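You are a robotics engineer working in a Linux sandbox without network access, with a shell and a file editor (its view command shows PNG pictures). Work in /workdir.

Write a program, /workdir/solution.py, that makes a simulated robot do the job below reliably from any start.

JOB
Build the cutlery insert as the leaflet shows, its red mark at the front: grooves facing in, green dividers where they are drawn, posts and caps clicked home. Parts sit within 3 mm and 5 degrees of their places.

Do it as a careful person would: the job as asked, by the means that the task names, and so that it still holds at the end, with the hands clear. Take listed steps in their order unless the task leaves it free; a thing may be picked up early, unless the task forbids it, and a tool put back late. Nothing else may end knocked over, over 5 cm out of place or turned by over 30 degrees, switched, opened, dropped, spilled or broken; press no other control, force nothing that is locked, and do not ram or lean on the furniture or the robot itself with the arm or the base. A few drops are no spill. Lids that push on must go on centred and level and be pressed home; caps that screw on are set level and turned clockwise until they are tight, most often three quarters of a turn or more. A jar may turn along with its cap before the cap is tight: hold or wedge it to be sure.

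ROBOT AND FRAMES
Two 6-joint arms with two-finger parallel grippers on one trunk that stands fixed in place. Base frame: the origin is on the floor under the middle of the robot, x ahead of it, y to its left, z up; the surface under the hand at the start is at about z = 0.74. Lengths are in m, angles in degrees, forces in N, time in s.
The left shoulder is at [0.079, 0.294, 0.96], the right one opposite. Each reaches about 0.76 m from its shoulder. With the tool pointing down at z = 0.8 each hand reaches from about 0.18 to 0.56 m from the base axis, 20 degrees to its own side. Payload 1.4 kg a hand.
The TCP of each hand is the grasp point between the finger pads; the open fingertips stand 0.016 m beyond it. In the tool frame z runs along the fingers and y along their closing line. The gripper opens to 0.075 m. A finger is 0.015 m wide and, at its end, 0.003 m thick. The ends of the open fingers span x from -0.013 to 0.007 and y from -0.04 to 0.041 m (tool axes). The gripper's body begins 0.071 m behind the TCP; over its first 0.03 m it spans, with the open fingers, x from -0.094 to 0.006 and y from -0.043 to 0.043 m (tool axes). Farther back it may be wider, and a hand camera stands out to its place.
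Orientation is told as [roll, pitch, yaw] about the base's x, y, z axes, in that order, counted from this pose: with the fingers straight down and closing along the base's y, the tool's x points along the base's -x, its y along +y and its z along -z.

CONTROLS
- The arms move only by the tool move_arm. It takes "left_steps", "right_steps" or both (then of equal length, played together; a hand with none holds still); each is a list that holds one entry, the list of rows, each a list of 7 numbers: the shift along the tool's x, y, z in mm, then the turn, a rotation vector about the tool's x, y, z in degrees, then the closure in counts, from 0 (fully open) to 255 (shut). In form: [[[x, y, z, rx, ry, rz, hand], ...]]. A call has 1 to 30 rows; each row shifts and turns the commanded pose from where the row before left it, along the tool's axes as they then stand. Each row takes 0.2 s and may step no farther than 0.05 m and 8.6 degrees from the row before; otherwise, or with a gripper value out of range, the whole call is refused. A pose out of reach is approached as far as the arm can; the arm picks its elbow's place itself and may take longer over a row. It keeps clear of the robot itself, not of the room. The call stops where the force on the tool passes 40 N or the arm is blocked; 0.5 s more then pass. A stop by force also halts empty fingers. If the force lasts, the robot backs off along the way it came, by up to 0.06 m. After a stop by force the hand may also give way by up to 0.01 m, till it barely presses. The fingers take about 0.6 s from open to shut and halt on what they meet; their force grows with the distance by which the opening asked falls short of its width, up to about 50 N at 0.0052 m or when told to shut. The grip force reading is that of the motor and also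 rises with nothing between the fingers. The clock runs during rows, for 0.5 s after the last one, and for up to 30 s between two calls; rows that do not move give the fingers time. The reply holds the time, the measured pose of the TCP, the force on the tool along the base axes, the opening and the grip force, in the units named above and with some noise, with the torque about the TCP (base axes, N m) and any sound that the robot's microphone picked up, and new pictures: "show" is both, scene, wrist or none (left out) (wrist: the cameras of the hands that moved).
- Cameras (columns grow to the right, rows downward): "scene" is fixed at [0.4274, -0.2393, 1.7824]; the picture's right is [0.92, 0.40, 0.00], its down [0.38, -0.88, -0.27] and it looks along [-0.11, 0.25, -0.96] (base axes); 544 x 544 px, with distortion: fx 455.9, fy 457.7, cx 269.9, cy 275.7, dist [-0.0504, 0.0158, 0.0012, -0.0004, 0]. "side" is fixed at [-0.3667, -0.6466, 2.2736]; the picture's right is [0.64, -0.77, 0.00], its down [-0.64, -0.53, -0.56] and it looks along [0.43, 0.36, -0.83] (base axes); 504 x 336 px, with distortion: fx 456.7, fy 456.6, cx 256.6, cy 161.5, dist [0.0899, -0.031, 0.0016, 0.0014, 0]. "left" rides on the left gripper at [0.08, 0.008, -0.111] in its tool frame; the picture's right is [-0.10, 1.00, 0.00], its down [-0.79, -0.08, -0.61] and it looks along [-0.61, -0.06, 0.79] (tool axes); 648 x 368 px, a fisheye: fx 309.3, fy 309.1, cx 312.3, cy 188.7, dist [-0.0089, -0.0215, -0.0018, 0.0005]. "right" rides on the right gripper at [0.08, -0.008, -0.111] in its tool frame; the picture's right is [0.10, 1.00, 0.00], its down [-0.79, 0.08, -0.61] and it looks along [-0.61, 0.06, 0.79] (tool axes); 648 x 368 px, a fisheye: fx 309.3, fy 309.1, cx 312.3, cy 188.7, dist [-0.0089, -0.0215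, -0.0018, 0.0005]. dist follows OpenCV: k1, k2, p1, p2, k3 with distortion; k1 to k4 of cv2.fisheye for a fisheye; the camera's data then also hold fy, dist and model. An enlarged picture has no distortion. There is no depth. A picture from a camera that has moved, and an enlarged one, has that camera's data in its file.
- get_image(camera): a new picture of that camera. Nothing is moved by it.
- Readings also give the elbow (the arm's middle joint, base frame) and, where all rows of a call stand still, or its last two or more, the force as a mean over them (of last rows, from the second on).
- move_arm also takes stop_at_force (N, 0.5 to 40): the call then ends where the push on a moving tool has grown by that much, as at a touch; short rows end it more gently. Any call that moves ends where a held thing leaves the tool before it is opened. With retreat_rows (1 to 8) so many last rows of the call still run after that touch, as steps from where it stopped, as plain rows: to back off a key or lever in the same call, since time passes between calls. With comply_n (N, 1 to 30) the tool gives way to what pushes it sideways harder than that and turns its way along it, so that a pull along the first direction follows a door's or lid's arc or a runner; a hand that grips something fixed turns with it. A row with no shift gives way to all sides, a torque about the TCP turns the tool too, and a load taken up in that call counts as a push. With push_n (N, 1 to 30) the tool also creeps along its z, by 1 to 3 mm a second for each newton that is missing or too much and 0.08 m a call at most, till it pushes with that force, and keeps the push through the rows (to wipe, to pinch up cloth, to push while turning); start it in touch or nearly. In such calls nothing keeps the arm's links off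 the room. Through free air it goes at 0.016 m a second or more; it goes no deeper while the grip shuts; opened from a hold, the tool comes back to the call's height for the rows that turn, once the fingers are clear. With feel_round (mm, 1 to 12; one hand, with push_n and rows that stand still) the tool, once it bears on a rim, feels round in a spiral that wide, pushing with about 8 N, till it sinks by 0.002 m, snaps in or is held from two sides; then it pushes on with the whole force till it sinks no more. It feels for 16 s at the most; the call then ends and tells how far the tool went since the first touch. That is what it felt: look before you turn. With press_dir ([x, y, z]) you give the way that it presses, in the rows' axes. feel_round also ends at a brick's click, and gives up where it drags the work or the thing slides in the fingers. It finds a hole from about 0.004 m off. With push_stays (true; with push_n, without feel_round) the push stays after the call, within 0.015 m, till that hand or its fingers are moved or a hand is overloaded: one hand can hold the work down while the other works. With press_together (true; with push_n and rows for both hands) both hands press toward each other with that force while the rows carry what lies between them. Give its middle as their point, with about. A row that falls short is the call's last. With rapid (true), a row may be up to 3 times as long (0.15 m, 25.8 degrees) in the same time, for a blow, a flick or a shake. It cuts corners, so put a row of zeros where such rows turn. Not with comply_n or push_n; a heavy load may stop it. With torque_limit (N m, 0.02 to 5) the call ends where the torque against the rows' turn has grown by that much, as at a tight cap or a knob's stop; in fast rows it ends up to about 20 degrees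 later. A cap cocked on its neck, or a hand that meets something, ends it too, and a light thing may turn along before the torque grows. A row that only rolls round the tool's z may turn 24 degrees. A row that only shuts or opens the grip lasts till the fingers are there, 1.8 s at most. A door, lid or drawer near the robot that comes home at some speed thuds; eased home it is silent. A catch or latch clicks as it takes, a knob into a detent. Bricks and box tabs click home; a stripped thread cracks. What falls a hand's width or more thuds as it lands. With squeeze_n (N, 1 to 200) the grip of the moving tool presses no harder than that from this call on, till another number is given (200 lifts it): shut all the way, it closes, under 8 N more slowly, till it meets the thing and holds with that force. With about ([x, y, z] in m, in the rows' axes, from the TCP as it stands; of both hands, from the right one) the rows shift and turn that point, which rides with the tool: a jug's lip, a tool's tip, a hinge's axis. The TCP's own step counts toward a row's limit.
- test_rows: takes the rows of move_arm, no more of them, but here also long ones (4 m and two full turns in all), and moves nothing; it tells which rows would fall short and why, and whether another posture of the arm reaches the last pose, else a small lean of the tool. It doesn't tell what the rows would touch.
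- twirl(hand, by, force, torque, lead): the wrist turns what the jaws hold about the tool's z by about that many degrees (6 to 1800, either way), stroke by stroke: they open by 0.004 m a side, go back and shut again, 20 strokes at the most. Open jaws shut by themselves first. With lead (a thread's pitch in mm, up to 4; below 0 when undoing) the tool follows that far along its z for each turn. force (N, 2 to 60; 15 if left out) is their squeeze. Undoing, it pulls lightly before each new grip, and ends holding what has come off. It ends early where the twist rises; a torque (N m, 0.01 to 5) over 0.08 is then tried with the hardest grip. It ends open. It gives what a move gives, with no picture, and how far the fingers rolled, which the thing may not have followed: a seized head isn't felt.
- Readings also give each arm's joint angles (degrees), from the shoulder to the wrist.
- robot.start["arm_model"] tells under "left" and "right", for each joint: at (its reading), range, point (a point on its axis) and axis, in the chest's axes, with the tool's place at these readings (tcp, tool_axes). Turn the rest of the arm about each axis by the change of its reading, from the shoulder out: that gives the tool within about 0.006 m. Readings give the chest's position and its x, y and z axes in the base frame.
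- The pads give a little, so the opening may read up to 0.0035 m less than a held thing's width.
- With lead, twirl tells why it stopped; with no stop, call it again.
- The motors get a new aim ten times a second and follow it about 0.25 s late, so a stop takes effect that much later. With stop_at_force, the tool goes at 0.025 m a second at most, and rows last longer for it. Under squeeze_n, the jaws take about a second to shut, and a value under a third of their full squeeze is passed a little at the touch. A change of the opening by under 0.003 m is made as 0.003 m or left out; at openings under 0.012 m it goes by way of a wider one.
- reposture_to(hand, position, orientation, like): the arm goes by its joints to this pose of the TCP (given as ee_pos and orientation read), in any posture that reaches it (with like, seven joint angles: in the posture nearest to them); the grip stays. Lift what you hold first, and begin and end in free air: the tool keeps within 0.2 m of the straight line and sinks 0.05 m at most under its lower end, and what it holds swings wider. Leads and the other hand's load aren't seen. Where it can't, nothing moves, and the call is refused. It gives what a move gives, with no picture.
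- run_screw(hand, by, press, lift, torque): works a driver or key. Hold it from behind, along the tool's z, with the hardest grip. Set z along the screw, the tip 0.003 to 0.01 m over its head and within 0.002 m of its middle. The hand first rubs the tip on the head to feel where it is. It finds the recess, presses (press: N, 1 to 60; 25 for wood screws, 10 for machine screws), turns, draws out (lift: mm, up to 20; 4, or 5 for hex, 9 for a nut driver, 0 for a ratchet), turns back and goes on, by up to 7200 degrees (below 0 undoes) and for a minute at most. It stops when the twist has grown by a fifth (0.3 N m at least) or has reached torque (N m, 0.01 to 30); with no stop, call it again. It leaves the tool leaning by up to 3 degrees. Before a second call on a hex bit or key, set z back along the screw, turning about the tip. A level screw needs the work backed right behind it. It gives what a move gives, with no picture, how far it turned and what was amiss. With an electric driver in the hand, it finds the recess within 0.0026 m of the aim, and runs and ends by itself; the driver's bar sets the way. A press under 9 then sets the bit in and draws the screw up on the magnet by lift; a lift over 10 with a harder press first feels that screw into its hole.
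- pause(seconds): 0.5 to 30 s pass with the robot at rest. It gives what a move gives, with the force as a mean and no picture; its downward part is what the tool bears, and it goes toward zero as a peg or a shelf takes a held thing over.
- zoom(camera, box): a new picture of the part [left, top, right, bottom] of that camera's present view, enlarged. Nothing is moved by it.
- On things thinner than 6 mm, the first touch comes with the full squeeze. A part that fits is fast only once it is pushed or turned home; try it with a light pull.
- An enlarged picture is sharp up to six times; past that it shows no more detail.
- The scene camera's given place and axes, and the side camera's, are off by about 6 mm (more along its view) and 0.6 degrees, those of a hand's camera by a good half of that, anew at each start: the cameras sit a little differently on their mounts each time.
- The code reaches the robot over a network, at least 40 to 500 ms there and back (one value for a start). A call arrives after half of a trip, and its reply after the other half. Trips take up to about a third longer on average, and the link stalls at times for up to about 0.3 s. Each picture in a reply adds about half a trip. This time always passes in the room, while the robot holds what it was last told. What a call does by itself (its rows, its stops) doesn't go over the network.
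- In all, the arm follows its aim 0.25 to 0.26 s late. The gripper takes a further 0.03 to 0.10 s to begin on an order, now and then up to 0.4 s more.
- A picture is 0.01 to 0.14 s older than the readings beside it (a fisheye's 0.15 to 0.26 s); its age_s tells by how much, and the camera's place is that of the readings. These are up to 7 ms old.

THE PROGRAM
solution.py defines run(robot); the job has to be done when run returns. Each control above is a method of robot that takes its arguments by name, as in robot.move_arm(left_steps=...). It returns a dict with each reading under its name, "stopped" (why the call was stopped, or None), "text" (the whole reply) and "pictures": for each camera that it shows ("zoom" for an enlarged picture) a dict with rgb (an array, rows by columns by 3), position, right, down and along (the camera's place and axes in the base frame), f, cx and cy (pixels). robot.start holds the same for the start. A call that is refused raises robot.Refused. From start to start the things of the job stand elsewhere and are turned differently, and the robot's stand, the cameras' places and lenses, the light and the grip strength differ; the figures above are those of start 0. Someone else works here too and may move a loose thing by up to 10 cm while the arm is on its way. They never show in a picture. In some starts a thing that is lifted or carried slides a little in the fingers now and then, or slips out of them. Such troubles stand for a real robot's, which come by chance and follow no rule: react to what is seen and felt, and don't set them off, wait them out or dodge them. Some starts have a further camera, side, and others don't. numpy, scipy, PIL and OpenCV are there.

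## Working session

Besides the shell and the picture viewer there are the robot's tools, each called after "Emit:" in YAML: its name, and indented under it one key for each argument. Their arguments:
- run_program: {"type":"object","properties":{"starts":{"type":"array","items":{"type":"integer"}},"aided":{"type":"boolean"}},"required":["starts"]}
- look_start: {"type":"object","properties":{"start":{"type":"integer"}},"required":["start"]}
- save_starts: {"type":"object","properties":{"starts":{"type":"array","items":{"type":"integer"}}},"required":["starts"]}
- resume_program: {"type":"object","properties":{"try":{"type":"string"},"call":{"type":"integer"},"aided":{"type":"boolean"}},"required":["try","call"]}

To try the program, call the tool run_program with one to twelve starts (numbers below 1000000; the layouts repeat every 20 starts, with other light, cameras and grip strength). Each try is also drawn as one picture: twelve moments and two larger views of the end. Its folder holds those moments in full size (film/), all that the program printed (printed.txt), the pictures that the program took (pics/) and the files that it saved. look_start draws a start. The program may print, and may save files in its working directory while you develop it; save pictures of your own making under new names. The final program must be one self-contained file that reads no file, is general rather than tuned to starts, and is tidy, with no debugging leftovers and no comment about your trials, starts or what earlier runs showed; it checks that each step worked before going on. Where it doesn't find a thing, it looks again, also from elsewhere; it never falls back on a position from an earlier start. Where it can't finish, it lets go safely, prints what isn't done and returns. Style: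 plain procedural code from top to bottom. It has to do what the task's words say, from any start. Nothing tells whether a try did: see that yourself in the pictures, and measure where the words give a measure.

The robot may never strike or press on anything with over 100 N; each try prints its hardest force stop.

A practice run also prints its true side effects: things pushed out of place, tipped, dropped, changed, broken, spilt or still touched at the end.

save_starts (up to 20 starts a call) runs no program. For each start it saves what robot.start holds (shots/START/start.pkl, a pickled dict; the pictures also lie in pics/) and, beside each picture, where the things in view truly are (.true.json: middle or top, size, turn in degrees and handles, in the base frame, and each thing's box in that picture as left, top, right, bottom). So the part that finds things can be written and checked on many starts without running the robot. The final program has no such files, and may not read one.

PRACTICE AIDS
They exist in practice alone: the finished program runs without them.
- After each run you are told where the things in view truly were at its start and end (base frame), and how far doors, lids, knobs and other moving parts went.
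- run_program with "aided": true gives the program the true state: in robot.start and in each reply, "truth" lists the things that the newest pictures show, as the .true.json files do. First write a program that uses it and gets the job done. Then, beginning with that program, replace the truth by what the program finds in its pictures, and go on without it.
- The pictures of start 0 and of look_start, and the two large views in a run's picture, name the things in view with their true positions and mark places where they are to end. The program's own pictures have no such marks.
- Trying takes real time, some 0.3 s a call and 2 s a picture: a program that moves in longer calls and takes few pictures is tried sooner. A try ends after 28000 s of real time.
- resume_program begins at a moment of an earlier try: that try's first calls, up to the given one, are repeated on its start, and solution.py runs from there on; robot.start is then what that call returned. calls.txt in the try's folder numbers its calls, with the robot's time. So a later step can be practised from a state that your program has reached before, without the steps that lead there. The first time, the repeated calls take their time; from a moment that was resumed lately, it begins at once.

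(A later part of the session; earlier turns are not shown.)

```bash
cd /workdir && ls && wc -l src/*.py dev/*.py
```

```text
dev
pics
runs
shots
solution.py
src
start0
v
    69 src/10_frames.py
   143 src/20_shapes.py
   161 src/30_arm.py
   188 src/40_vision.py
   141 src/50_motion.py
   112 src/60_look.py
    78 src/70_plan.py
   156 src/80_handle.py
   106 dev/base.py
    33 dev/debug.py
    11 dev/e2.py
    26 dev/e3.py
    21 dev/e4.py
    11 dev/e5.py
    18 dev/e6.py
    12 dev/e7.py
    55 dev/geo.py
    18 dev/k0.py
    48 dev/kin.py
    40 dev/kinlib.py
    17 dev/m1.py
    14 dev/m10.py
    22 dev/m11.py
    12 dev/m12.py
    13 dev/m2.py
    36 dev/m3.py
    19 dev/m4.py
    11 dev/m5.py
    31 dev/m6.py
    28 dev/m7.py
    17 dev/m8.py
    13 dev/m9.py
    13 dev/mos.py
    15 dev/plot.py
    27 dev/r1.py
    29 dev/show.py
     4 dev/sub.py
    12 dev/util.py
    99 dev/vis.py
    27 dev/x1.py
    26 dev/x2.py
    24 dev/x3.py
  1956 total
```

```bash
cd /workdir && cat src/10_frames.py src/20_shapes.py src/30_arm.py
```

```text
"""Builds the cutlery insert.

Everything is reckoned in the kit's frame: its origin lies under the middle of the base plate, on the
board, with x away from the red mark and z up. Lengths are in metres, joint angles in degrees.
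"""
from itertools import product
from types import SimpleNamespace

import cv2
import numpy as np
from numpy.linalg import inv, norm
from scipy.spatial.transform import Rotation

MM = 0.001
DEG = np.pi / 180
world = SimpleNamespace()


class Trouble(Exception):
    """A step that could not be done."""


# ---------------------------------------------------------------- frames

def turn(axis, degrees):
    """Rotation matrices about the x, y or z axis."""
    return Rotation.from_rotvec(np.multiply.outer(degrees, np.eye(3)['xyz'.index(axis)]) * DEG).as_matrix()


def pose(position=(0, 0, 0), rotation=np.eye(3)):
    position, rotation = np.asarray(position, float), np.asarray(rotation)
    frame = np.zeros(np.broadcast_shapes(position.shape[:-1], rotation.shape[:-2]) + (4, 4))
    frame[..., :3, :3], frame[..., :3, 3], frame[..., 3, 3] = rotation, position, 1
    return frame


def twist(six):
    return pose(six[..., :3], Rotation.from_rotvec(six[..., 3:]).as_matrix())


def untwist(frame):
    return np.r_[frame[:3, 3], Rotation.from_matrix(frame[:3, :3]).as_rotvec()]


def offset(goal, now):
    """Shift and turn from one frame to another, along the kit's axes."""
    return np.r_[goal[:3, 3] - now[:3, 3], Rotation.from_matrix(goal[:3, :3] @ now[:3, :3].T).as_rotvec()]


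def apply(frame, points):
    return np.asarray(points) @ frame[:3, :3].T + frame[:3, 3]


def carried(doubt, frame):
    """The doubt of a twist about a frame, as that of a twist about the origin."""
    rotation = frame[:3, :3]
    adjoint = np.block([[rotation, np.cross(frame[:3, 3], rotation.T).T], [np.zeros((3, 3)), rotation]])
    return adjoint @ doubt @ adjoint.T


def raised(frame, height):
    return pose((0, 0, height)) @ frame


def spread(x, y, z, roll, pitch, yaw):
    """Six sizes given in millimetres and degrees."""
    return np.array([x * MM, y * MM, z * MM, roll * DEG, pitch * DEG, yaw * DEG])


# ---------------------------------------------------------------- shapes (drawn in millimetres)

def rectangle(x0, x1, y0, y1):
    (x0, x1), (y0, y1) = sorted((x0, x1)), sorted((y0, y1))
    return np.array([[x0, y0], [x1, y0], [x1, y1], [x0, y1]], float)


def square(half):
    return rectangle(-half, half, -half, half)


def circle(radius):
    angles = np.arange(20) * np.pi / 10
    return radius * 1.008 * np.c_[np.cos(angles), np.sin(angles)]


def level(outline, z):
    return np.c_[outline, np.full(len(outline), z)] * MM


def rim(outline, z):
    """The edges round an outline at one height."""
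    return np.stack([level(outline, z), np.roll(level(outline, z), -1, 0)], 1)


def uprights(outline, z0, z1):
    return np.stack([level(outline, z0), level(outline, z1)], 1)


def solid(outline, z0, z1, upper=None):
    """The six outward planes of a block between two rectangles."""
    low, high = level(outline, z0), level(outline if upper is None else upper, z1)
    sides = np.cross(np.roll(low, -1, 0) - low, high - low)
    normals = np.r_[sides / norm(sides, axis=1, keepdims=True), [[0, 0, -1], [0, 0, 1]]]
    return np.c_[normals, -(normals * np.r_[low, low[:1], high[:1]]).sum(1)]


def dots(edges, spacing):
    """Points along edges."""
    return np.concatenate([np.linspace(a, b, int(norm(b - a) / spacing) + 2) for a, b in edges])


def shape(edges, solids, outline, z0, z1):
    """What is seen of a part (edges), what it hides (solids) and the room that it takes (hull, dots)."""
    frame = np.concatenate([rim(outline, z0), rim(outline, z1), uprights(outline, z0, z1)])
    return SimpleNamespace(edges=np.concatenate(edges), solids=np.array(solids), hull=solid(outline, z0, z1),
                           dots=dots(frame, 10 * MM), half=outline.max(0) * MM, top=z1 * MM)


def slab(length, thickness, bevel, grooves=(), groove_width=0, groove_depth=0, faces=()):
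    """A wall or divider, 50 high, that runs along x; its origin is the middle of its lower edge."""
    def outline(inset):
        x, y, gap = length / 2 - inset, thickness / 2 - inset, groove_width / 2 + inset
        floor = thickness / 2 - groove_depth
        points = []
        for s in (-1, 1):
            points.append([s * x, s * y])
            for at in sorted(grooves if s in faces else (), reverse=s > 0):
                points += [[at + s * gap, s * y], [at + s * gap, s * floor],
                           [at - s * gap, s * floor], [at - s * gap, s * y]]
            points.append([-s * x, s * y])
        return np.array(points)

    x, y = length / 2, thickness / 2
    cuts = [-x] + [at + s * groove_width / 2 for at in grooves for s in (-1, 1)] + [x]
    solids = [solid(rectangle(-x, x, -y + groove_depth * (-1 in faces), y - groove_depth * (1 in faces)), 0, 47.8)]
    for a, b in zip(cuts[::2], cuts[1::2]):
        solids += [solid(rectangle(a, b, -y, y), 0, 47.8),
                   solid(rectangle(a + bevel, b - bevel, bevel - y, y - bevel), 0, 50)]
    edges = [rim(outline(bevel), 50), rim(outline(0), 47.8), uprights(outline(0), 0, 47.8), rim(outline(0), 0)]
    return shape(edges, solids, rectangle(-x, x, -y, y), 0, 50)


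def post():
    """A corner post; its origin is the middle of the shoulder above its peg."""
    edges = [rim(square(7.2), 50), rim(square(3.7), -9), uprights(square(5), -6.8, 0)]
    solids = [solid(square(7.2), 0, 50), solid(square(3.2), 50, 57), solid(square(5), -6.8, 0), solid(square(3.7), -9, 0)]
    for sx, sy in product((-1, 1), repeat=2):
        column = rectangle(5.3 * sx, 13 * sx, 5.3 * sy, 13 * sy)
        tip = rectangle(6.25 * sx, 12.05 * sx, 6.25 * sy, 12.05 * sy)
        edges += [rim(tip, 50), rim(column, 47.8), uprights(column, 0, 47.8), rim(column, 0)]
        solids += [solid(column, 0, 47.8), solid(tip, 0, 50)]
    return shape(edges, solids, square(13), -9, 57)


def cap():
    solids = [solid(rectangle(-x, x, -y, y), 0, 12) for x, y in ((13.5, 3.6), (12.1, 7), (9.9, 9.9), (7, 12.1), (3.6, 13.5))]
    return shape([rim(circle(14), 0), rim(circle(14), 12)], solids, square(14), 0, 12)


def plate():
    outline = rectangle(-122, 122, -152, 152)
    holes = [rim(square(5.3) + (108 * sx, 138 * sy), 10) for sx, sy in product((-1, 1), repeat=2)]
    return shape([rim(outline, 10)] + holes, [solid(outline, 0, 10)], outline, 0, 10)


def finger(side, opening):
    """Cross-sections of a finger in the tool's frame, from its root to its tip."""
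    inner = side * opening / 2
    return [(rectangle(x, 7, inner, inner + side * thickness), z)
            for x, thickness, z in ((-98, 32, -70), (-98, 30, -56), (-57, 24, -42), (-29, 10, -10), (-9, 3, 16))]


def hand_blocks(opening):
    """The fingers, the gripper's body, the wrist and the camera, each as two cross-sections."""
    blocks = [pair for side in (-1, 1) for pair in zip(finger(side, opening), finger(side, opening)[1:])]
    for outline, z0, z1 in ((rectangle(-96, 8, -44, 44), -101, -70), (rectangle(-80, -8, -36, 36), -200, -101),
                            (rectangle(-10, 80, -14, 14), -132, -116), (rectangle(72, 104, -24, 24), -138, -106)):
        blocks.append(((outline, z0), (outline, z1)))
    return blocks


SHAPES = {
    'plate': plate(),
    'post': post(),
    'cap': cap(),
    'long wall': slab(261, 10, 0.95, (-69, 0, 69), 10.6, 4, (1,)),
    'short wall': slab(201, 10, 0.95, (-52, 0, 52), 6.6, 3, (1,)),
    'pale divider': slab(213, 10, 0.95, (-52, 0, 52), 6.6, 3, (-1, 1)),
    'green divider': slab(64, 6, 0.6),
}
LINK_SOLIDS = {1: solid(rectangle(-45, 45, -55, 55), -45, 310), 2: solid(rectangle(-45, 290, -50, 50), -45, 105),
               3: solid(rectangle(-50, 50, -50, 50), -110, 45)}


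def spot(x, y, z=0, yaw=0):
    return pose(np.array([x, y, z]) * MM, turn('z', yaw))


RACKS = {
    'post': [spot(-105 + 62 * i, 192, 10) for i in range(4)],
    'long wall': [spot(30, 321), spot(30, 362)],
    'short wall': [spot(0, 239), spot(0, 280)],
    'pale divider': [spot(0, y) for y in (-280, -321, -362)],
    'green divider': [spot(-110 + 45 * i, -212, 0, 90) for i in range(5)],
}


def new_part(kind, place):
    slack = spread(0.8, 0.8, 0.4, 0.7, 0.7 if kind == 'post' else 0.2, 1 if kind == 'post' else 0.3) * (kind != 'plate')
    return SimpleNamespace(kind=kind, shape=SHAPES[kind], pose=place, slack=slack, done=False)


# ---------------------------------------------------------------- the arms' geometry

SIDE = {'left': 1, 'right': -1}
DOWN = np.diag([-1., 1, -1])
UPPER_ARM, FOREARM, WRIST, TOOL = 0.264, (0.245, 0.06), 0.074, (0.044, 0, 0.1663)
LIMITS = np.array([[-148, -88, 2, -88, 2, -118], [173, 118, 175, 88, 178, 118]])
STIFFNESS = np.array([80, 80, 80, 10, 10, 10]) * DEG
FRICTION = np.array([0.25, 0.95, 0.6, 0.55, 0.55, 0.5])
SCATTER = spread(0.5, 0.5, 0.5, 0.12, 0.12, 0.12)


def links(hand, q):
    """The frames of the six links and of the tool, in the robot's frame."""
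    s = SIDE[hand]
    frame, frames = np.eye(4), []
    for shift, axis, angle in (((0.06, 0.3 * s, 0.96), 'z', -s * q[0]), ((0.02, 0, 0), 'y', q[1]),
                               ((0, 0, UPPER_ARM), 'y', q[2] - 90), ((FOREARM[0], 0, FOREARM[1]), 'y', q[3] - 90),
                               ((0, 0, -WRIST), 'x', s * (q[4] - 90)), ((0, 0, 0), 'z', s * q[5])):
        frame = frame @ pose(shift, turn(axis, angle))
        frames.append(frame)
    return np.array(frames + [frame @ pose(DOWN @ TOOL, DOWN)])


def jacobian(hand, frames, point):
    """Shift and turn of a point of the tool for a degree of each joint."""
    s = SIDE[hand]
    axes = frames[range(6), :3, [2, 1, 1, 1, 0, 2]] * np.array([-s, 1, 1, 1, s, s])[:, None]
    return np.c_[np.cross(axes, point - frames[:6, :3, 3]), axes].T * DEG


def solve_joints(hand, tools):
    """Joint angles for tool frames in the robot's frame; the elbow is straight where they are out of reach."""
    s = SIDE[hand]
    x, y, z = np.moveaxis(tools[..., :3, :3], -1, 0)
    wrist = tools[..., :3, 3] - tools[..., :3, :3] @ TOOL - (0.06, 0.3 * s, 0.96)
    heading = np.arctan2(wrist[..., 1], wrist[..., 0])
    ahead = np.stack([np.cos(heading), np.sin(heading), 0 * heading], -1)
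    lean = np.arctan2((z * ahead).sum(-1), -z[..., 2])
    q5 = 90 + s * np.arcsin(np.clip(np.cross(ahead, z)[..., 2], -1, 1)) / DEG
    axis5 = ahead * np.cos(lean)[..., None] + np.multiply.outer(np.sin(lean), (0, 0, 1))
    q6 = s * np.arctan2(-(y * axis5).sum(-1), -(x * axis5).sum(-1)) / DEG
    out = (wrist * ahead).sum(-1) - 0.02 - WRIST * np.sin(lean)
    up = wrist[..., 2] + WRIST * np.cos(lean)
    a, b = UPPER_ARM, norm(FOREARM)
    bend = np.arccos(np.clip((out ** 2 + up ** 2 - a * a - b * b) / (2 * a * b), -1, 1))
    q2 = (np.arctan2(out, up) - np.arctan2(b * np.sin(bend), a + b * np.cos(bend))) / DEG
    q3 = (bend + np.arctan2(FOREARM[1], FOREARM[0])) / DEG
    return np.stack([-s * heading / DEG, q2, q3, 180 - lean / DEG - q2 - q3, q5, q6], -1)


def joint_room(q):
    """Degrees left to the nearest joint limit or to a nearly straight elbow."""
    return np.minimum(np.minimum(q - LIMITS[0], LIMITS[1] - q).min(-1), q[..., 2] - 28)


def read_tool(reply, hand):
    rotation = Rotation.from_euler('xyz', reply[hand + '_orientation'], degrees=True).as_matrix()
    return pose(reply[hand + '_ee_pos'], rotation @ DOWN)


def read_joints(reply, hand):
    """The rounded joint readings, made finer with those of the tool and the elbow."""
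    q = np.delete(reply[hand + '_joint angles'], 2).astype(float)
    frames = links(hand, q)
    weight = 1 / spread(0.1, 0.1, 0.1, 0.045, 0.045, 0.045)
    slopes = np.r_[jacobian(hand, frames, frames[6, :3, 3]) * weight[:, None],
                   jacobian(hand, frames, frames[2, :3, 3])[:3] * [1, 1, 0, 0, 0, 0] / (0.2 * MM), np.eye(6) / 0.035]
    misses = np.r_[offset(read_tool(reply, hand), frames[6]) * weight,
                   (reply[hand + '_elbow'] - frames[2, :3, 3]) / (0.2 * MM), np.zeros(6)]
    return q + np.linalg.lstsq(slopes, misses, rcond=None)[0]


# ---------------------------------------------------------------- where a hand truly is
# A Kalman filter learns each arm's errors from its camera's views of the kit.

BASE, ZEROS, SAG, PLAY, MOUNT, LOCAL = slice(0, 6), slice(6, 12), slice(12, 18), slice(18, 24), slice(24, 30), slice(30, 36)
LOCAL_SPREAD = spread(0.7, 0.7, 0.7, 0.15, 0.15, 0.15)
ERROR_SPREAD = np.r_[spread(12, 12, 8, 0.4, 0.4, 1), [1.5, 1.5, 1.5, 2, 2, 2], [0, 0.15, 0.15, 0.7, 1.5, 0],
                     [0.06, 0, 0, 0.15, 0.15, 0.15], spread(0.7, 0.7, 0.7, 0.4, 0.4, 0.4), LOCAL_SPREAD]
FIRST_PLAY = 0.12


def new_arm(hand, start):
    tool = read_tool(start, hand)
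    errors = np.zeros(36)
    errors[PLAY][0] = FIRST_PLAY
    return SimpleNamespace(hand=hand, q=read_joints(start, hand), aim=tool, slack=np.zeros(6),
                           lead=np.array([-FRICTION, FRICTION]), closure=0, opening=start[hand + '_grip_width'],
                           mount=inv(tool) @ camera_frame(start['pictures'][hand]), errors=errors,
                           doubt=np.diag(ERROR_SPREAD ** 2), part=None, held=None, held_doubt=None)


def weight_torques(hand, q):
    """Rough torques of the arm's own weight on its joints."""
    frames = links(hand, q)
    at = frames[:, :3, 3]
    masses = ((1.2, 2, (at[1] + at[2]) / 2), (1.0, 3, (at[2] + at[3]) / 2), (0.45, 4, at[4]),
              (0.9, 6, apply(frames[6], (-0.044, 0, -0.11))))
    return sum(-9.81 * mass * jacobian(hand, frames, point)[2] / DEG * (np.arange(6) < joints)
               for mass, joints, point in masses)


def joint_errors(arm, q, errors, torques):
    resting = np.where(abs(torques) > 0.1, np.sign(torques), arm.slack)
    return errors[ZEROS] + errors[SAG] * torques + errors[PLAY] * resting


def true_tool(arm, q=None, errors=None, torques=None):
    """The tool's frame in the kit's frame."""
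    q = arm.q if q is None else q
    errors = arm.errors if errors is None else errors
    torques = weight_torques(arm.hand, q) if torques is None else torques
    tool = links(arm.hand, q + joint_errors(arm, q, errors, torques))[6]
    return twist(errors[BASE]) @ world.base @ tool @ twist(errors[LOCAL])


def true_camera(arm, errors=None, torques=None):
    errors = arm.errors if errors is None else errors
    return true_tool(arm, None, errors, torques) @ twist(errors[MOUNT]) @ arm.mount


def camera_slopes(arm):
    """How the camera's frame depends on each error."""
    torques = weight_torques(arm.hand, arm.q)
    back = inv(true_camera(arm, None, torques))
    return np.array([untwist(back @ true_camera(arm, arm.errors + step, torques)) for step in np.eye(36) * 1e-5]).T / 1e-5


def learn_camera(arm, seen, doubt):
    """Takes in where the camera was seen to be."""
    before = arm.errors
    for _ in range(2):
        slopes = camera_slopes(arm)
        gain = arm.doubt @ slopes.T @ inv(slopes @ arm.doubt @ slopes.T + doubt)
        arm.errors = before + gain @ (untwist(inv(true_camera(arm)) @ seen) + slopes @ (arm.errors - before))
    arm.doubt = arm.doubt - gain @ slopes @ arm.doubt
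    arm.doubt = (arm.doubt + arm.doubt.T) / 2


def joints_for(arm, tools):
    """The joint readings at which the tool is truly at these frames."""
    tools = inv(twist(arm.errors[BASE]) @ world.base) @ tools @ inv(twist(arm.errors[LOCAL]))
    q = solve_joints(arm.hand, tools)
    near = q if q.ndim == 1 else arm.q
    return q - joint_errors(arm, near, arm.errors, weight_torques(arm.hand, near - arm.errors[ZEROS]))


def take_readings(reply):
    world.reply = reply
    for arm in world.arms.values():
        q = read_joints(reply, arm.hand)
        arm.slack = np.clip(arm.slack - (q - arm.q) / FIRST_PLAY * (abs(q - arm.q) > 0.03), -1, 1)
        kept = np.ones(36)
        kept[LOCAL] = np.exp(-norm(q - arm.q) / 25)
        arm.errors = arm.errors * kept
        arm.doubt = arm.doubt * np.outer(kept, kept) + np.diag((1 - kept ** 2) * ERROR_SPREAD ** 2)
        arm.q, arm.opening = q, reply[arm.hand + '_grip_width']
        if arm.part:
            arm.part.pose = true_tool(arm) @ arm.held
```

```bash
cd /workdir && cat src/40_vision.py src/50_motion.py
```

```text
# ---------------------------------------------------------------- fitting the parts' edges to pictures

def camera_frame(picture):
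    return pose(picture['position'], np.c_[picture['right'], picture['down'], picture['along']])


def to_pixels(picture, points):
    """Where points of the camera's frame appear."""
    flat = points[..., :2] / np.maximum(points[..., 2:], 0.01)
    if picture.get('model') == 'fisheye':
        size = norm(flat, axis=-1, keepdims=True) + 1e-9
        flat = flat * np.arctan(size) / size
    return flat * picture['f'] + (picture['cx'], picture['cy'])


def enlarge(camera, frame, points, least=60):
    """A new, enlarged picture of the part of a camera's view that holds these points."""
    whole = world.robot.start['pictures'][camera]
    size = np.array(whole['rgb'].shape[1::-1])
    pixels = np.clip(to_pixels(whole, apply(inv(frame), points)), 0, size)
    half = np.maximum(np.ptp(pixels, axis=0) / 2 + 4, least / 2)
    middle = np.clip((pixels.min(0) + pixels.max(0)) / 2, np.minimum(half, size / 2), np.maximum(size - half, size / 2))
    box = np.r_[np.maximum(middle - half, 0), np.minimum(middle + half, size)]
    picture = world.robot.zoom(camera=camera, box=[int(v) for v in box])['pictures']['zoom']
    light = np.log(picture['rgb'].astype(np.float32) + 14)
    red, green, blue = np.moveaxis(light, 2, 0)
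    tone = np.dstack([light.mean(2), 1.2 * (red - blue), 1.5 * (green - (red + blue) / 2)])
    return SimpleNamespace(picture=picture, frame=frame, tone=cv2.GaussianBlur(tone, (0, 0), 0.7), maps={},
                           size=np.array(tone.shape[1::-1]), robot=robot_solids())


def robot_solids():
    solids = []
    for arm in world.arms.values():
        tool = true_tool(arm)
        frames = tool @ inv(links(arm.hand, arm.q)[6]) @ links(arm.hand, arm.q)
        solids += [planes @ inv(frames[link]) for link, planes in LINK_SOLIDS.items()]
        for (low, z0), (high, z1) in hand_blocks(arm.opening / MM + 2):
            solids.append((solid(low, z0, z1, high) - (0, 0, 0, 1.4 * MM)) @ inv(tool))
    return np.array(solids)


def hidden(eye, points, solids):
    """Which points a solid hides from the eye."""
    result = np.zeros(len(points), bool)
    for planes in solids:
        start = planes[:, :3] @ eye + planes[:, 3] + 0.4 * MM
        if start.max() < 8 * MM:
            continue  # the camera's own housing
        end = planes[:, :3] @ points.T + planes[:, 3:] + 0.4 * MM
        some = np.flatnonzero((end[start > 0] < 0).all(0) & ~result)
        start, end = start[:, None], end[:, some]
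        crossing = start / np.where(start == end, 1e-9, start - end)
        result[some] = np.where(start > 0, crossing, 0).max(0) < np.where(end > 0, crossing, 1).min(0)
    return result


def visible_edges(view, parts, shift):
    """Short pieces of the parts' edges that the view should show once they are shifted, and whose they are."""
    to_camera = inv(view.frame) @ shift
    edges = np.concatenate([apply(part.pose, part.shape.edges) for part in parts])
    depth = np.maximum(apply(to_camera, edges)[..., 2].mean(1), 0.06)
    counts = np.clip(np.round(norm(edges[:, 1] - edges[:, 0], axis=1) * view.picture['f'] / depth / 14), 1, 60).astype(int)
    edge = np.repeat(np.arange(len(edges)), counts)
    rank = np.arange(len(edge)) - np.repeat(np.cumsum(counts) - counts, counts)
    share = np.c_[rank + 0.1, rank + 0.9] / counts[edge, None]
    pieces = edges[edge, :1] + share[..., None] * (edges[edge, 1:] - edges[edge, :1])
    seen = apply(to_camera, pieces)
    pixels = to_pixels(view.picture, seen)
    shown = ((seen[..., 2] > 0.03).all(1) & ((pixels > 4) & (pixels < view.size - 5)).all((1, 2))
             & (norm(pixels[:, 1] - pixels[:, 0], axis=1) > 2.5))
    solids = np.concatenate([part.shape.solids @ inv(part.pose) for part in world.parts] + [view.robot])
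    shown[shown] = ~hidden(inv(to_camera)[:3, 3], pieces[shown].reshape(-1, 3), solids).reshape(-1, 2).any(1)
    return pieces[shown], np.repeat(np.arange(len(parts)), [len(part.shape.edges) for part in parts])[edge[shown]]


def edge_geometry(view, pieces, pivot):
    """The pieces' ends and normals in the picture, and how a twist about the pivot moves them across."""
    seen = apply(inv(view.frame), pieces)
    ends = to_pixels(view.picture, seen)
    along = ends[:, 1] - ends[:, 0]
    normals = along[:, ::-1] * (1, -1) / norm(along, axis=1, keepdims=True)
    middle, pivot = seen.mean(1), inv(view.frame) @ pivot
    slope = np.c_[normals, -(normals * middle[:, :2]).sum(1) / middle[:, 2]] * view.picture['f'] / middle[:, 2:]
    return ends, normals, np.c_[slope @ pivot[:3, :3], np.cross(middle - pivot[:3, 3], slope) @ pivot[:3, :3]]


def edge_nearness(view, blur):
    """For twelve directions, how near each pixel is to an edge of that direction."""
    if not view.maps:
        tone = cv2.GaussianBlur(view.tone, (0, 0), 0.8)
        gx, gy = cv2.Sobel(tone, cv2.CV_32F, 1, 0) / 4, cv2.Sobel(tone, cv2.CV_32F, 0, 1) / 4
        xx, yy, xy = (gx * gx).sum(2), (gy * gy).sum(2), (gx * gy).sum(2)
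        angle, size = np.arctan2(2 * xy, xx - yy) / 2, np.sqrt(xx + yy) * 1000
        found = cv2.Canny((size * np.cos(angle)).astype(np.int16), (size * np.sin(angle)).astype(np.int16),
                          35, 70, L2gradient=True) > 0
        view.maps[0] = np.array([cv2.distanceTransform(
            (~found | (abs(np.sin(angle - way * np.pi / 12)) > 0.27)).astype(np.uint8), cv2.DIST_L2, 3) for way in range(12)])
    if blur not in view.maps:
        near = np.array([m - 0.7 * cv2.blur(m, (61, 61)) for m in np.exp(-0.5 * (view.maps[0] / blur) ** 2)])
        near[:, [0, -1]] = near[:, :, [0, -1]] = 0
        view.maps[blur] = near
    return view.maps[blur]


def search(views, parts, pivot, doubt, count=2000):
    """Coarse-to-fine search for the twist about the pivot that puts the parts on the views' edges."""
    random = np.random.default_rng(0)
    samples, slopes = [], []
    for view in views:
        pieces = random.permutation(visible_edges(view, parts, np.eye(4))[0])[:300 // len(views)]
        _, normals, slope = edge_geometry(view, pieces, pivot)
        ways = np.round(np.arctan2(normals[:, 1], normals[:, 0]) / np.pi * 12).astype(np.int32) % 12
        samples.append((view, apply(inv(pivot), pieces.mean(1)).T.astype(np.float32), ways))
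        slopes.append(slope)
    slopes = np.concatenate(slopes)
    if len(slopes) < 12:
        return np.zeros(6), 0
    stiffness, prior = slopes.T @ slopes / len(slopes), inv(doubt)

    def score(twists, blur):
        total = 0
        for view, points, ways in samples:
            frames = (inv(view.frame) @ pivot @ twist(twists)).astype(np.float32)
            seen = frames[:, :3, :3] @ points + frames[:, :3, 3:]
            scale = view.picture['f'] / np.maximum(seen[:, 2], 0.01)
            columns = np.clip(seen[:, 0] * scale + (view.picture['cx'] + 0.5), 0, view.size[0] - 1).astype(np.int32)
            rows = np.clip(seen[:, 1] * scale + (view.picture['cy'] + 0.5), 0, view.size[1] - 1).astype(np.int32)
            total = total + edge_nearness(view, blur)[ways, rows, columns].sum(1)
        return total / len(slopes) - 0.002 * (twists @ prior * twists).sum(1)

    twists = random.multivariate_normal(np.zeros(6), doubt * 1.5, count * 3)
    twists[0] = 0
    reach = np.sqrt(np.trace(stiffness @ doubt))
    for blur in [b for b in (20, 12, 8, 8, 5, 5, 3, 3, 2, 2) if b <= max(reach / 1.5, 3)]:
        twists = twists[np.argsort(-score(twists, blur))[:600]]
        best = []
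        while len(twists) and len(best) < 20:
            best.append(twists[0])
            apart = twists - twists[0]
            twists = twists[(apart @ stiffness * apart).sum(1) > (blur / 2) ** 2]
        steps = random.multivariate_normal(np.zeros(6), inv(stiffness * 7.4 / blur ** 2 + prior * 3), (count // len(best), len(best)))
        twists = np.r_[best, (steps + best).reshape(-1, 6)]
    scores = score(twists, 2)
    return twists[scores.argmax()], scores.max()


def edge_peaks(view, ends, normals):
    """Offsets and strengths of the edges that the picture shows across each piece."""
    steps = np.arange(-9, 9.01, 0.5)
    grid = (ends[:, None, :1] + np.linspace(0, 1, 7)[:, None, None] * (ends[:, None, 1:] - ends[:, None, :1])
            + steps[:, None] * normals[:, None, None]).reshape(len(ends), -1, 2).astype(np.float32)
    tones = cv2.remap(view.tone, grid[..., 0], grid[..., 1], cv2.INTER_LINEAR, borderMode=cv2.BORDER_REPLICATE)
    tones = tones.reshape(len(ends), 7, -1, 3).mean(1)
    change = norm(tones[:, 4:] - tones[:, :-4], axis=2)
    a, b, c = change[:, :-2], change[:, 1:-1], change[:, 2:]
    peak = (b > a) & (b >= c) & (b > 0.025)
    return peak * (steps[3:-3] + 0.25 * (a - c) / np.minimum(a - 2 * b + c, -1e-9)), peak * b / (b + 0.08)


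def align(views, parts, pivot, doubt):
    """Fits the parts to the views as one body in which each has its slack. Gives their shift, its doubt and a score."""
    six, score = search(views, parts, pivot, doubt)
    shift, found = pivot @ twist(six) @ inv(pivot), []
    for view in views:
        pieces, owners = visible_edges(view, parts, shift)
        if len(pieces):
            ends, normals, slopes = edge_geometry(view, apply(shift, pieces), pivot)
            found.append((owners, slopes, *edge_peaks(view, ends, normals)))
    if not score or not found:
        return np.eye(4), doubt, 0
    owners, slopes, offsets, strengths = (np.concatenate(column) for column in zip(*found))
    belongs = owners == np.arange(len(parts))[:, None]
    slack = np.array([carried(np.diag(part.slack ** 2), inv(pivot) @ part.pose) for part in parts]) * (len(parts) > 1)
    prior, step, own = inv(doubt), np.zeros(6), np.zeros((len(parts), 6))
    for width in np.repeat((2.5, 1.5, 1.0, 0.7), 6):
        expected = (slopes * (step + own)[owners]).sum(1, keepdims=True)
        weights = strengths * np.exp(-0.5 * ((offsets - expected) / width) ** 2)
        weights /= weights.sum(1, keepdims=True) + 0.15
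        hold = (belongs * weights.sum(1))[:, None] * slopes.T @ slopes
        pull = ((belongs * (weights * offsets).sum(1)) @ slopes)[..., None]
        soft = inv(np.eye(6) + hold @ slack)
        stiffness = (soft @ hold).sum(0) + prior
        step = np.linalg.solve(stiffness, (soft @ pull).sum(0)[:, 0] - prior @ six)
        own = (slack @ soft @ (pull - hold @ step[:, None]))[..., 0]
    return pivot @ twist(step) @ twist(six) @ inv(pivot), inv(stiffness), score


# ---------------------------------------------------------------- moving

def other(arm):
    return world.arms['left' if arm.hand == 'right' else 'right']


def send(arm, aims, rest=0, **options):
    """Commands the arm through these joint angles, then lets it rest for some rows."""
    rows = []
    for q in aims:
        goal = links(arm.hand, np.clip(q, LIMITS[0] + (1, 1, 19, 1, 1, 1), LIMITS[1] - 1))[6]
        step = untwist(inv(arm.aim) @ goal)
        for left in range(int(max(norm(step[:3]) / 0.045, norm(step[3:]) / (8 * DEG))) + 1, 0, -1):
            step = untwist(inv(arm.aim) @ goal) / left
            if norm(step[:3]) < 0.2 * MM:
                step[2] -= 0.4 * MM  # the robot leaves out rows that hardly move
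            arm.aim = arm.aim @ twist(step)
            rows.append([*(step[:3] / MM).tolist(), *(step[3:] / DEG).tolist(), arm.closure])
    rows += [[0, 0, 0, 0, 0, 0, arm.closure]] * rest
    for first in range(0, len(rows), 30):
        take_readings(world.robot.move_arm(**{arm.hand + '_steps': [rows[first:first + 30]]}, **options))
        if world.reply['stopped'] or 'out of reach' in world.reply['text']:
            arm.aim = read_tool(world.reply, arm.hand)
            raise Trouble(f"the {arm.hand} arm was stopped: {world.reply['stopped']}")


def follow(arm, path, free=True):
    """Moves through these joint readings, leading each joint by as much as its friction holds it back."""
    ways, aims, last = np.zeros(6), [], arm.q
    for q in path:
        ways = np.where(abs(q - last) > 0.01, np.sign(q - last), ways)
        aims.append(q + arm.lead.mean(0) + ways * (arm.lead[1] - arm.lead[0]) / 2)
        last = q
    send(arm, aims)
    if free:
        arm.lead += 0.35 * (last - arm.q) * np.array([ways < 0, ways > 0])
        usual = np.array([-FRICTION, FRICTION])
        arm.lead = np.clip(arm.lead, usual - 1.3 * FRICTION, usual + 1.3 * FRICTION)


def glide(arm, goal, stride=0.012, free=True):
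    """Moves the tool along a straight line."""
    now = true_tool(arm)
    step = untwist(inv(now) @ goal)
    count = int(max(norm(step[:3]) / stride, norm(step[3:]) / (4 * DEG))) + 1
    follow(arm, [joints_for(arm, now @ twist(step * (i + 1) / count)) for i in range(count)], free)


def point_slopes(arm, point):
    """Shift and turn of a point of the tool along the kit's axes, for a degree of each joint."""
    frames = links(arm.hand, arm.q)
    into_kit = true_tool(arm)[:3, :3] @ frames[6, :3, :3].T
    return np.kron(np.eye(2), into_kit) @ jacobian(arm.hand, frames, apply(frames[6], point))


def nudge(arm, point, error, weights):
    """One small correction, made with those joints that promise the least scatter."""
    slopes, error = weights @ point_slopes(arm, point), weights @ error
    noise = np.c_[inv(point_slopes(arm, np.zeros(3))) * SCATTER, np.diag([0.15, 0.1, 0.1, 0.1, 0.06, 0.06])]
    options = []
    for used in list(product((0, 1), repeat=6))[1:]:
        some = slopes * used
        change = np.linalg.solve(some.T @ some + 0.5 * np.eye(6), some.T @ error)
        options.append((((some @ change - error) ** 4).sum() + 0.25 * norm(some @ noise) ** 2, change))
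    follow(arm, [arm.q + min(options, key=lambda option: option[0])[1]])


def steer(arm, goal, held, weights, tries=12):
    """Brings a frame that rides on the tool to its goal, until no weighted error is over one."""
    for attempt in range(tries):
        error = offset(goal, true_tool(arm) @ held)
        keep('steer', e=weights @ error, lead=arm.lead[1] - arm.lead[0])
        if abs(weights @ error).max() < 1 + 0.05 * attempt:
            break
        nudge(arm, held[:3, 3], error, weights)
    return attempt == 0


def set_fingers(arm, opening):
    """Opens the fingers to this width, or shuts them with 0."""
    arm.closure = int(np.clip(round(255 * (1 - opening / 0.075)), 0, 255))
    send(arm, [], rest=3)


def hand_dots(opening):
    edges = [edge for (low, z0), (high, z1) in hand_blocks(opening / MM)
             for edge in (*rim(low, z0), *rim(high, z1), *np.stack([level(low, z0), level(high, z1)], 1))]
    return np.unique(dots(edges, 12 * MM).round(4), axis=0)


LEAFLET = pose((0.2, 0, -0.012), turn('y', -50))
SURROUNDINGS = [solid(rectangle(-900, 900, -900, 900), -200, -12), solid(rectangle(-140, 193, -375, 375), -12, 0),
                solid(rectangle(0, 310, -215, 215), -200, 0) @ inv(LEAFLET)]


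def clearance(arm, tools, points, leave_out=(), other_hand=True):
    """For each tool frame, the least distance from points of the tool to anything else."""
    hulls = [part.shape.hull @ inv(part.pose) for part in world.parts if all(part is not p for p in (arm.part, *leave_out))]
    hulls += SURROUNDINGS + [solid(rectangle(-100, 105, -70, 70), -200, 16) @ inv(true_tool(other(arm)))] * other_hand
    points = (points @ tools[:, :3, :3].transpose(0, 2, 1) + tools[:, None, :3, 3]).transpose(0, 2, 1)
    return np.min([(planes[:, :3] @ points + planes[:, 3:]).max(1).min(1) for planes in hulls], axis=0)


def drawn_in(arm, q, height):
    """Joint readings with the tool this much higher, and nearer to the shoulder if the reach needs it."""
    tool = true_tool(arm, q)
    inward = apply(world.base, (0.06, 0.3 * SIDE[arm.hand], 0)) - tool[:3, 3]
    inward = inward * (1, 1, 0) / norm(inward[:2])
    options = joints_for(arm, pose(np.outer(np.r_[0:0.1:0.01, 0:-0.12:-0.01], inward)) @ raised(tool, height))
    return options[np.argmax(joint_room(options) > 2)] if height else q


def joint_path(arm, corners):
    """Rows from corner to corner in joint space, easing in and out."""
    path = []
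    for a, b in zip(corners, corners[1:]):
        length = norm(links(arm.hand, a)[6, :3, 3] - links(arm.hand, b)[6, :3, 3])
        count = int(max(length / 0.025, abs(b - a).max() / 4.5) + 1.9)
        path += [a + (b - a) * (1 - np.cos(np.pi * (i + 1) / count)) / 2 for i in range(count) if abs(b - a).max() > 0]
    return path


def travel(arm, goal):
    """Moves through free air to these joint readings, going higher where something is in the way."""
    points = hand_dots(arm.opening)
    if arm.part:
        points = np.r_[points, apply(arm.held, arm.part.shape.dots)]
    wanted = min(0.02, clearance(arm, np.array([true_tool(arm), true_tool(arm, goal)]), points).min() - 0.002)
    best = (-1, None)
    for rise, fall in sorted(product((0, 0.03, 0.06, 0.1), repeat=2), key=sum):
        path = joint_path(arm, [arm.q, drawn_in(arm, arm.q, rise), drawn_in(arm, goal, fall), goal])
        room = clearance(arm, np.array([true_tool(arm, q) for q in path]), points).min()
        best = max(best, (room, path), key=lambda option: option[0])
        if room >= wanted:
            break
    note('travel', arm.hand, 'room', round(best[0] / MM), 'wanted', round(wanted / MM), rise, fall)
    if best[0] < min(wanted, 0.004):
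        raise Trouble(f'the {arm.hand} arm finds no free way')
    follow(arm, best[1])
```

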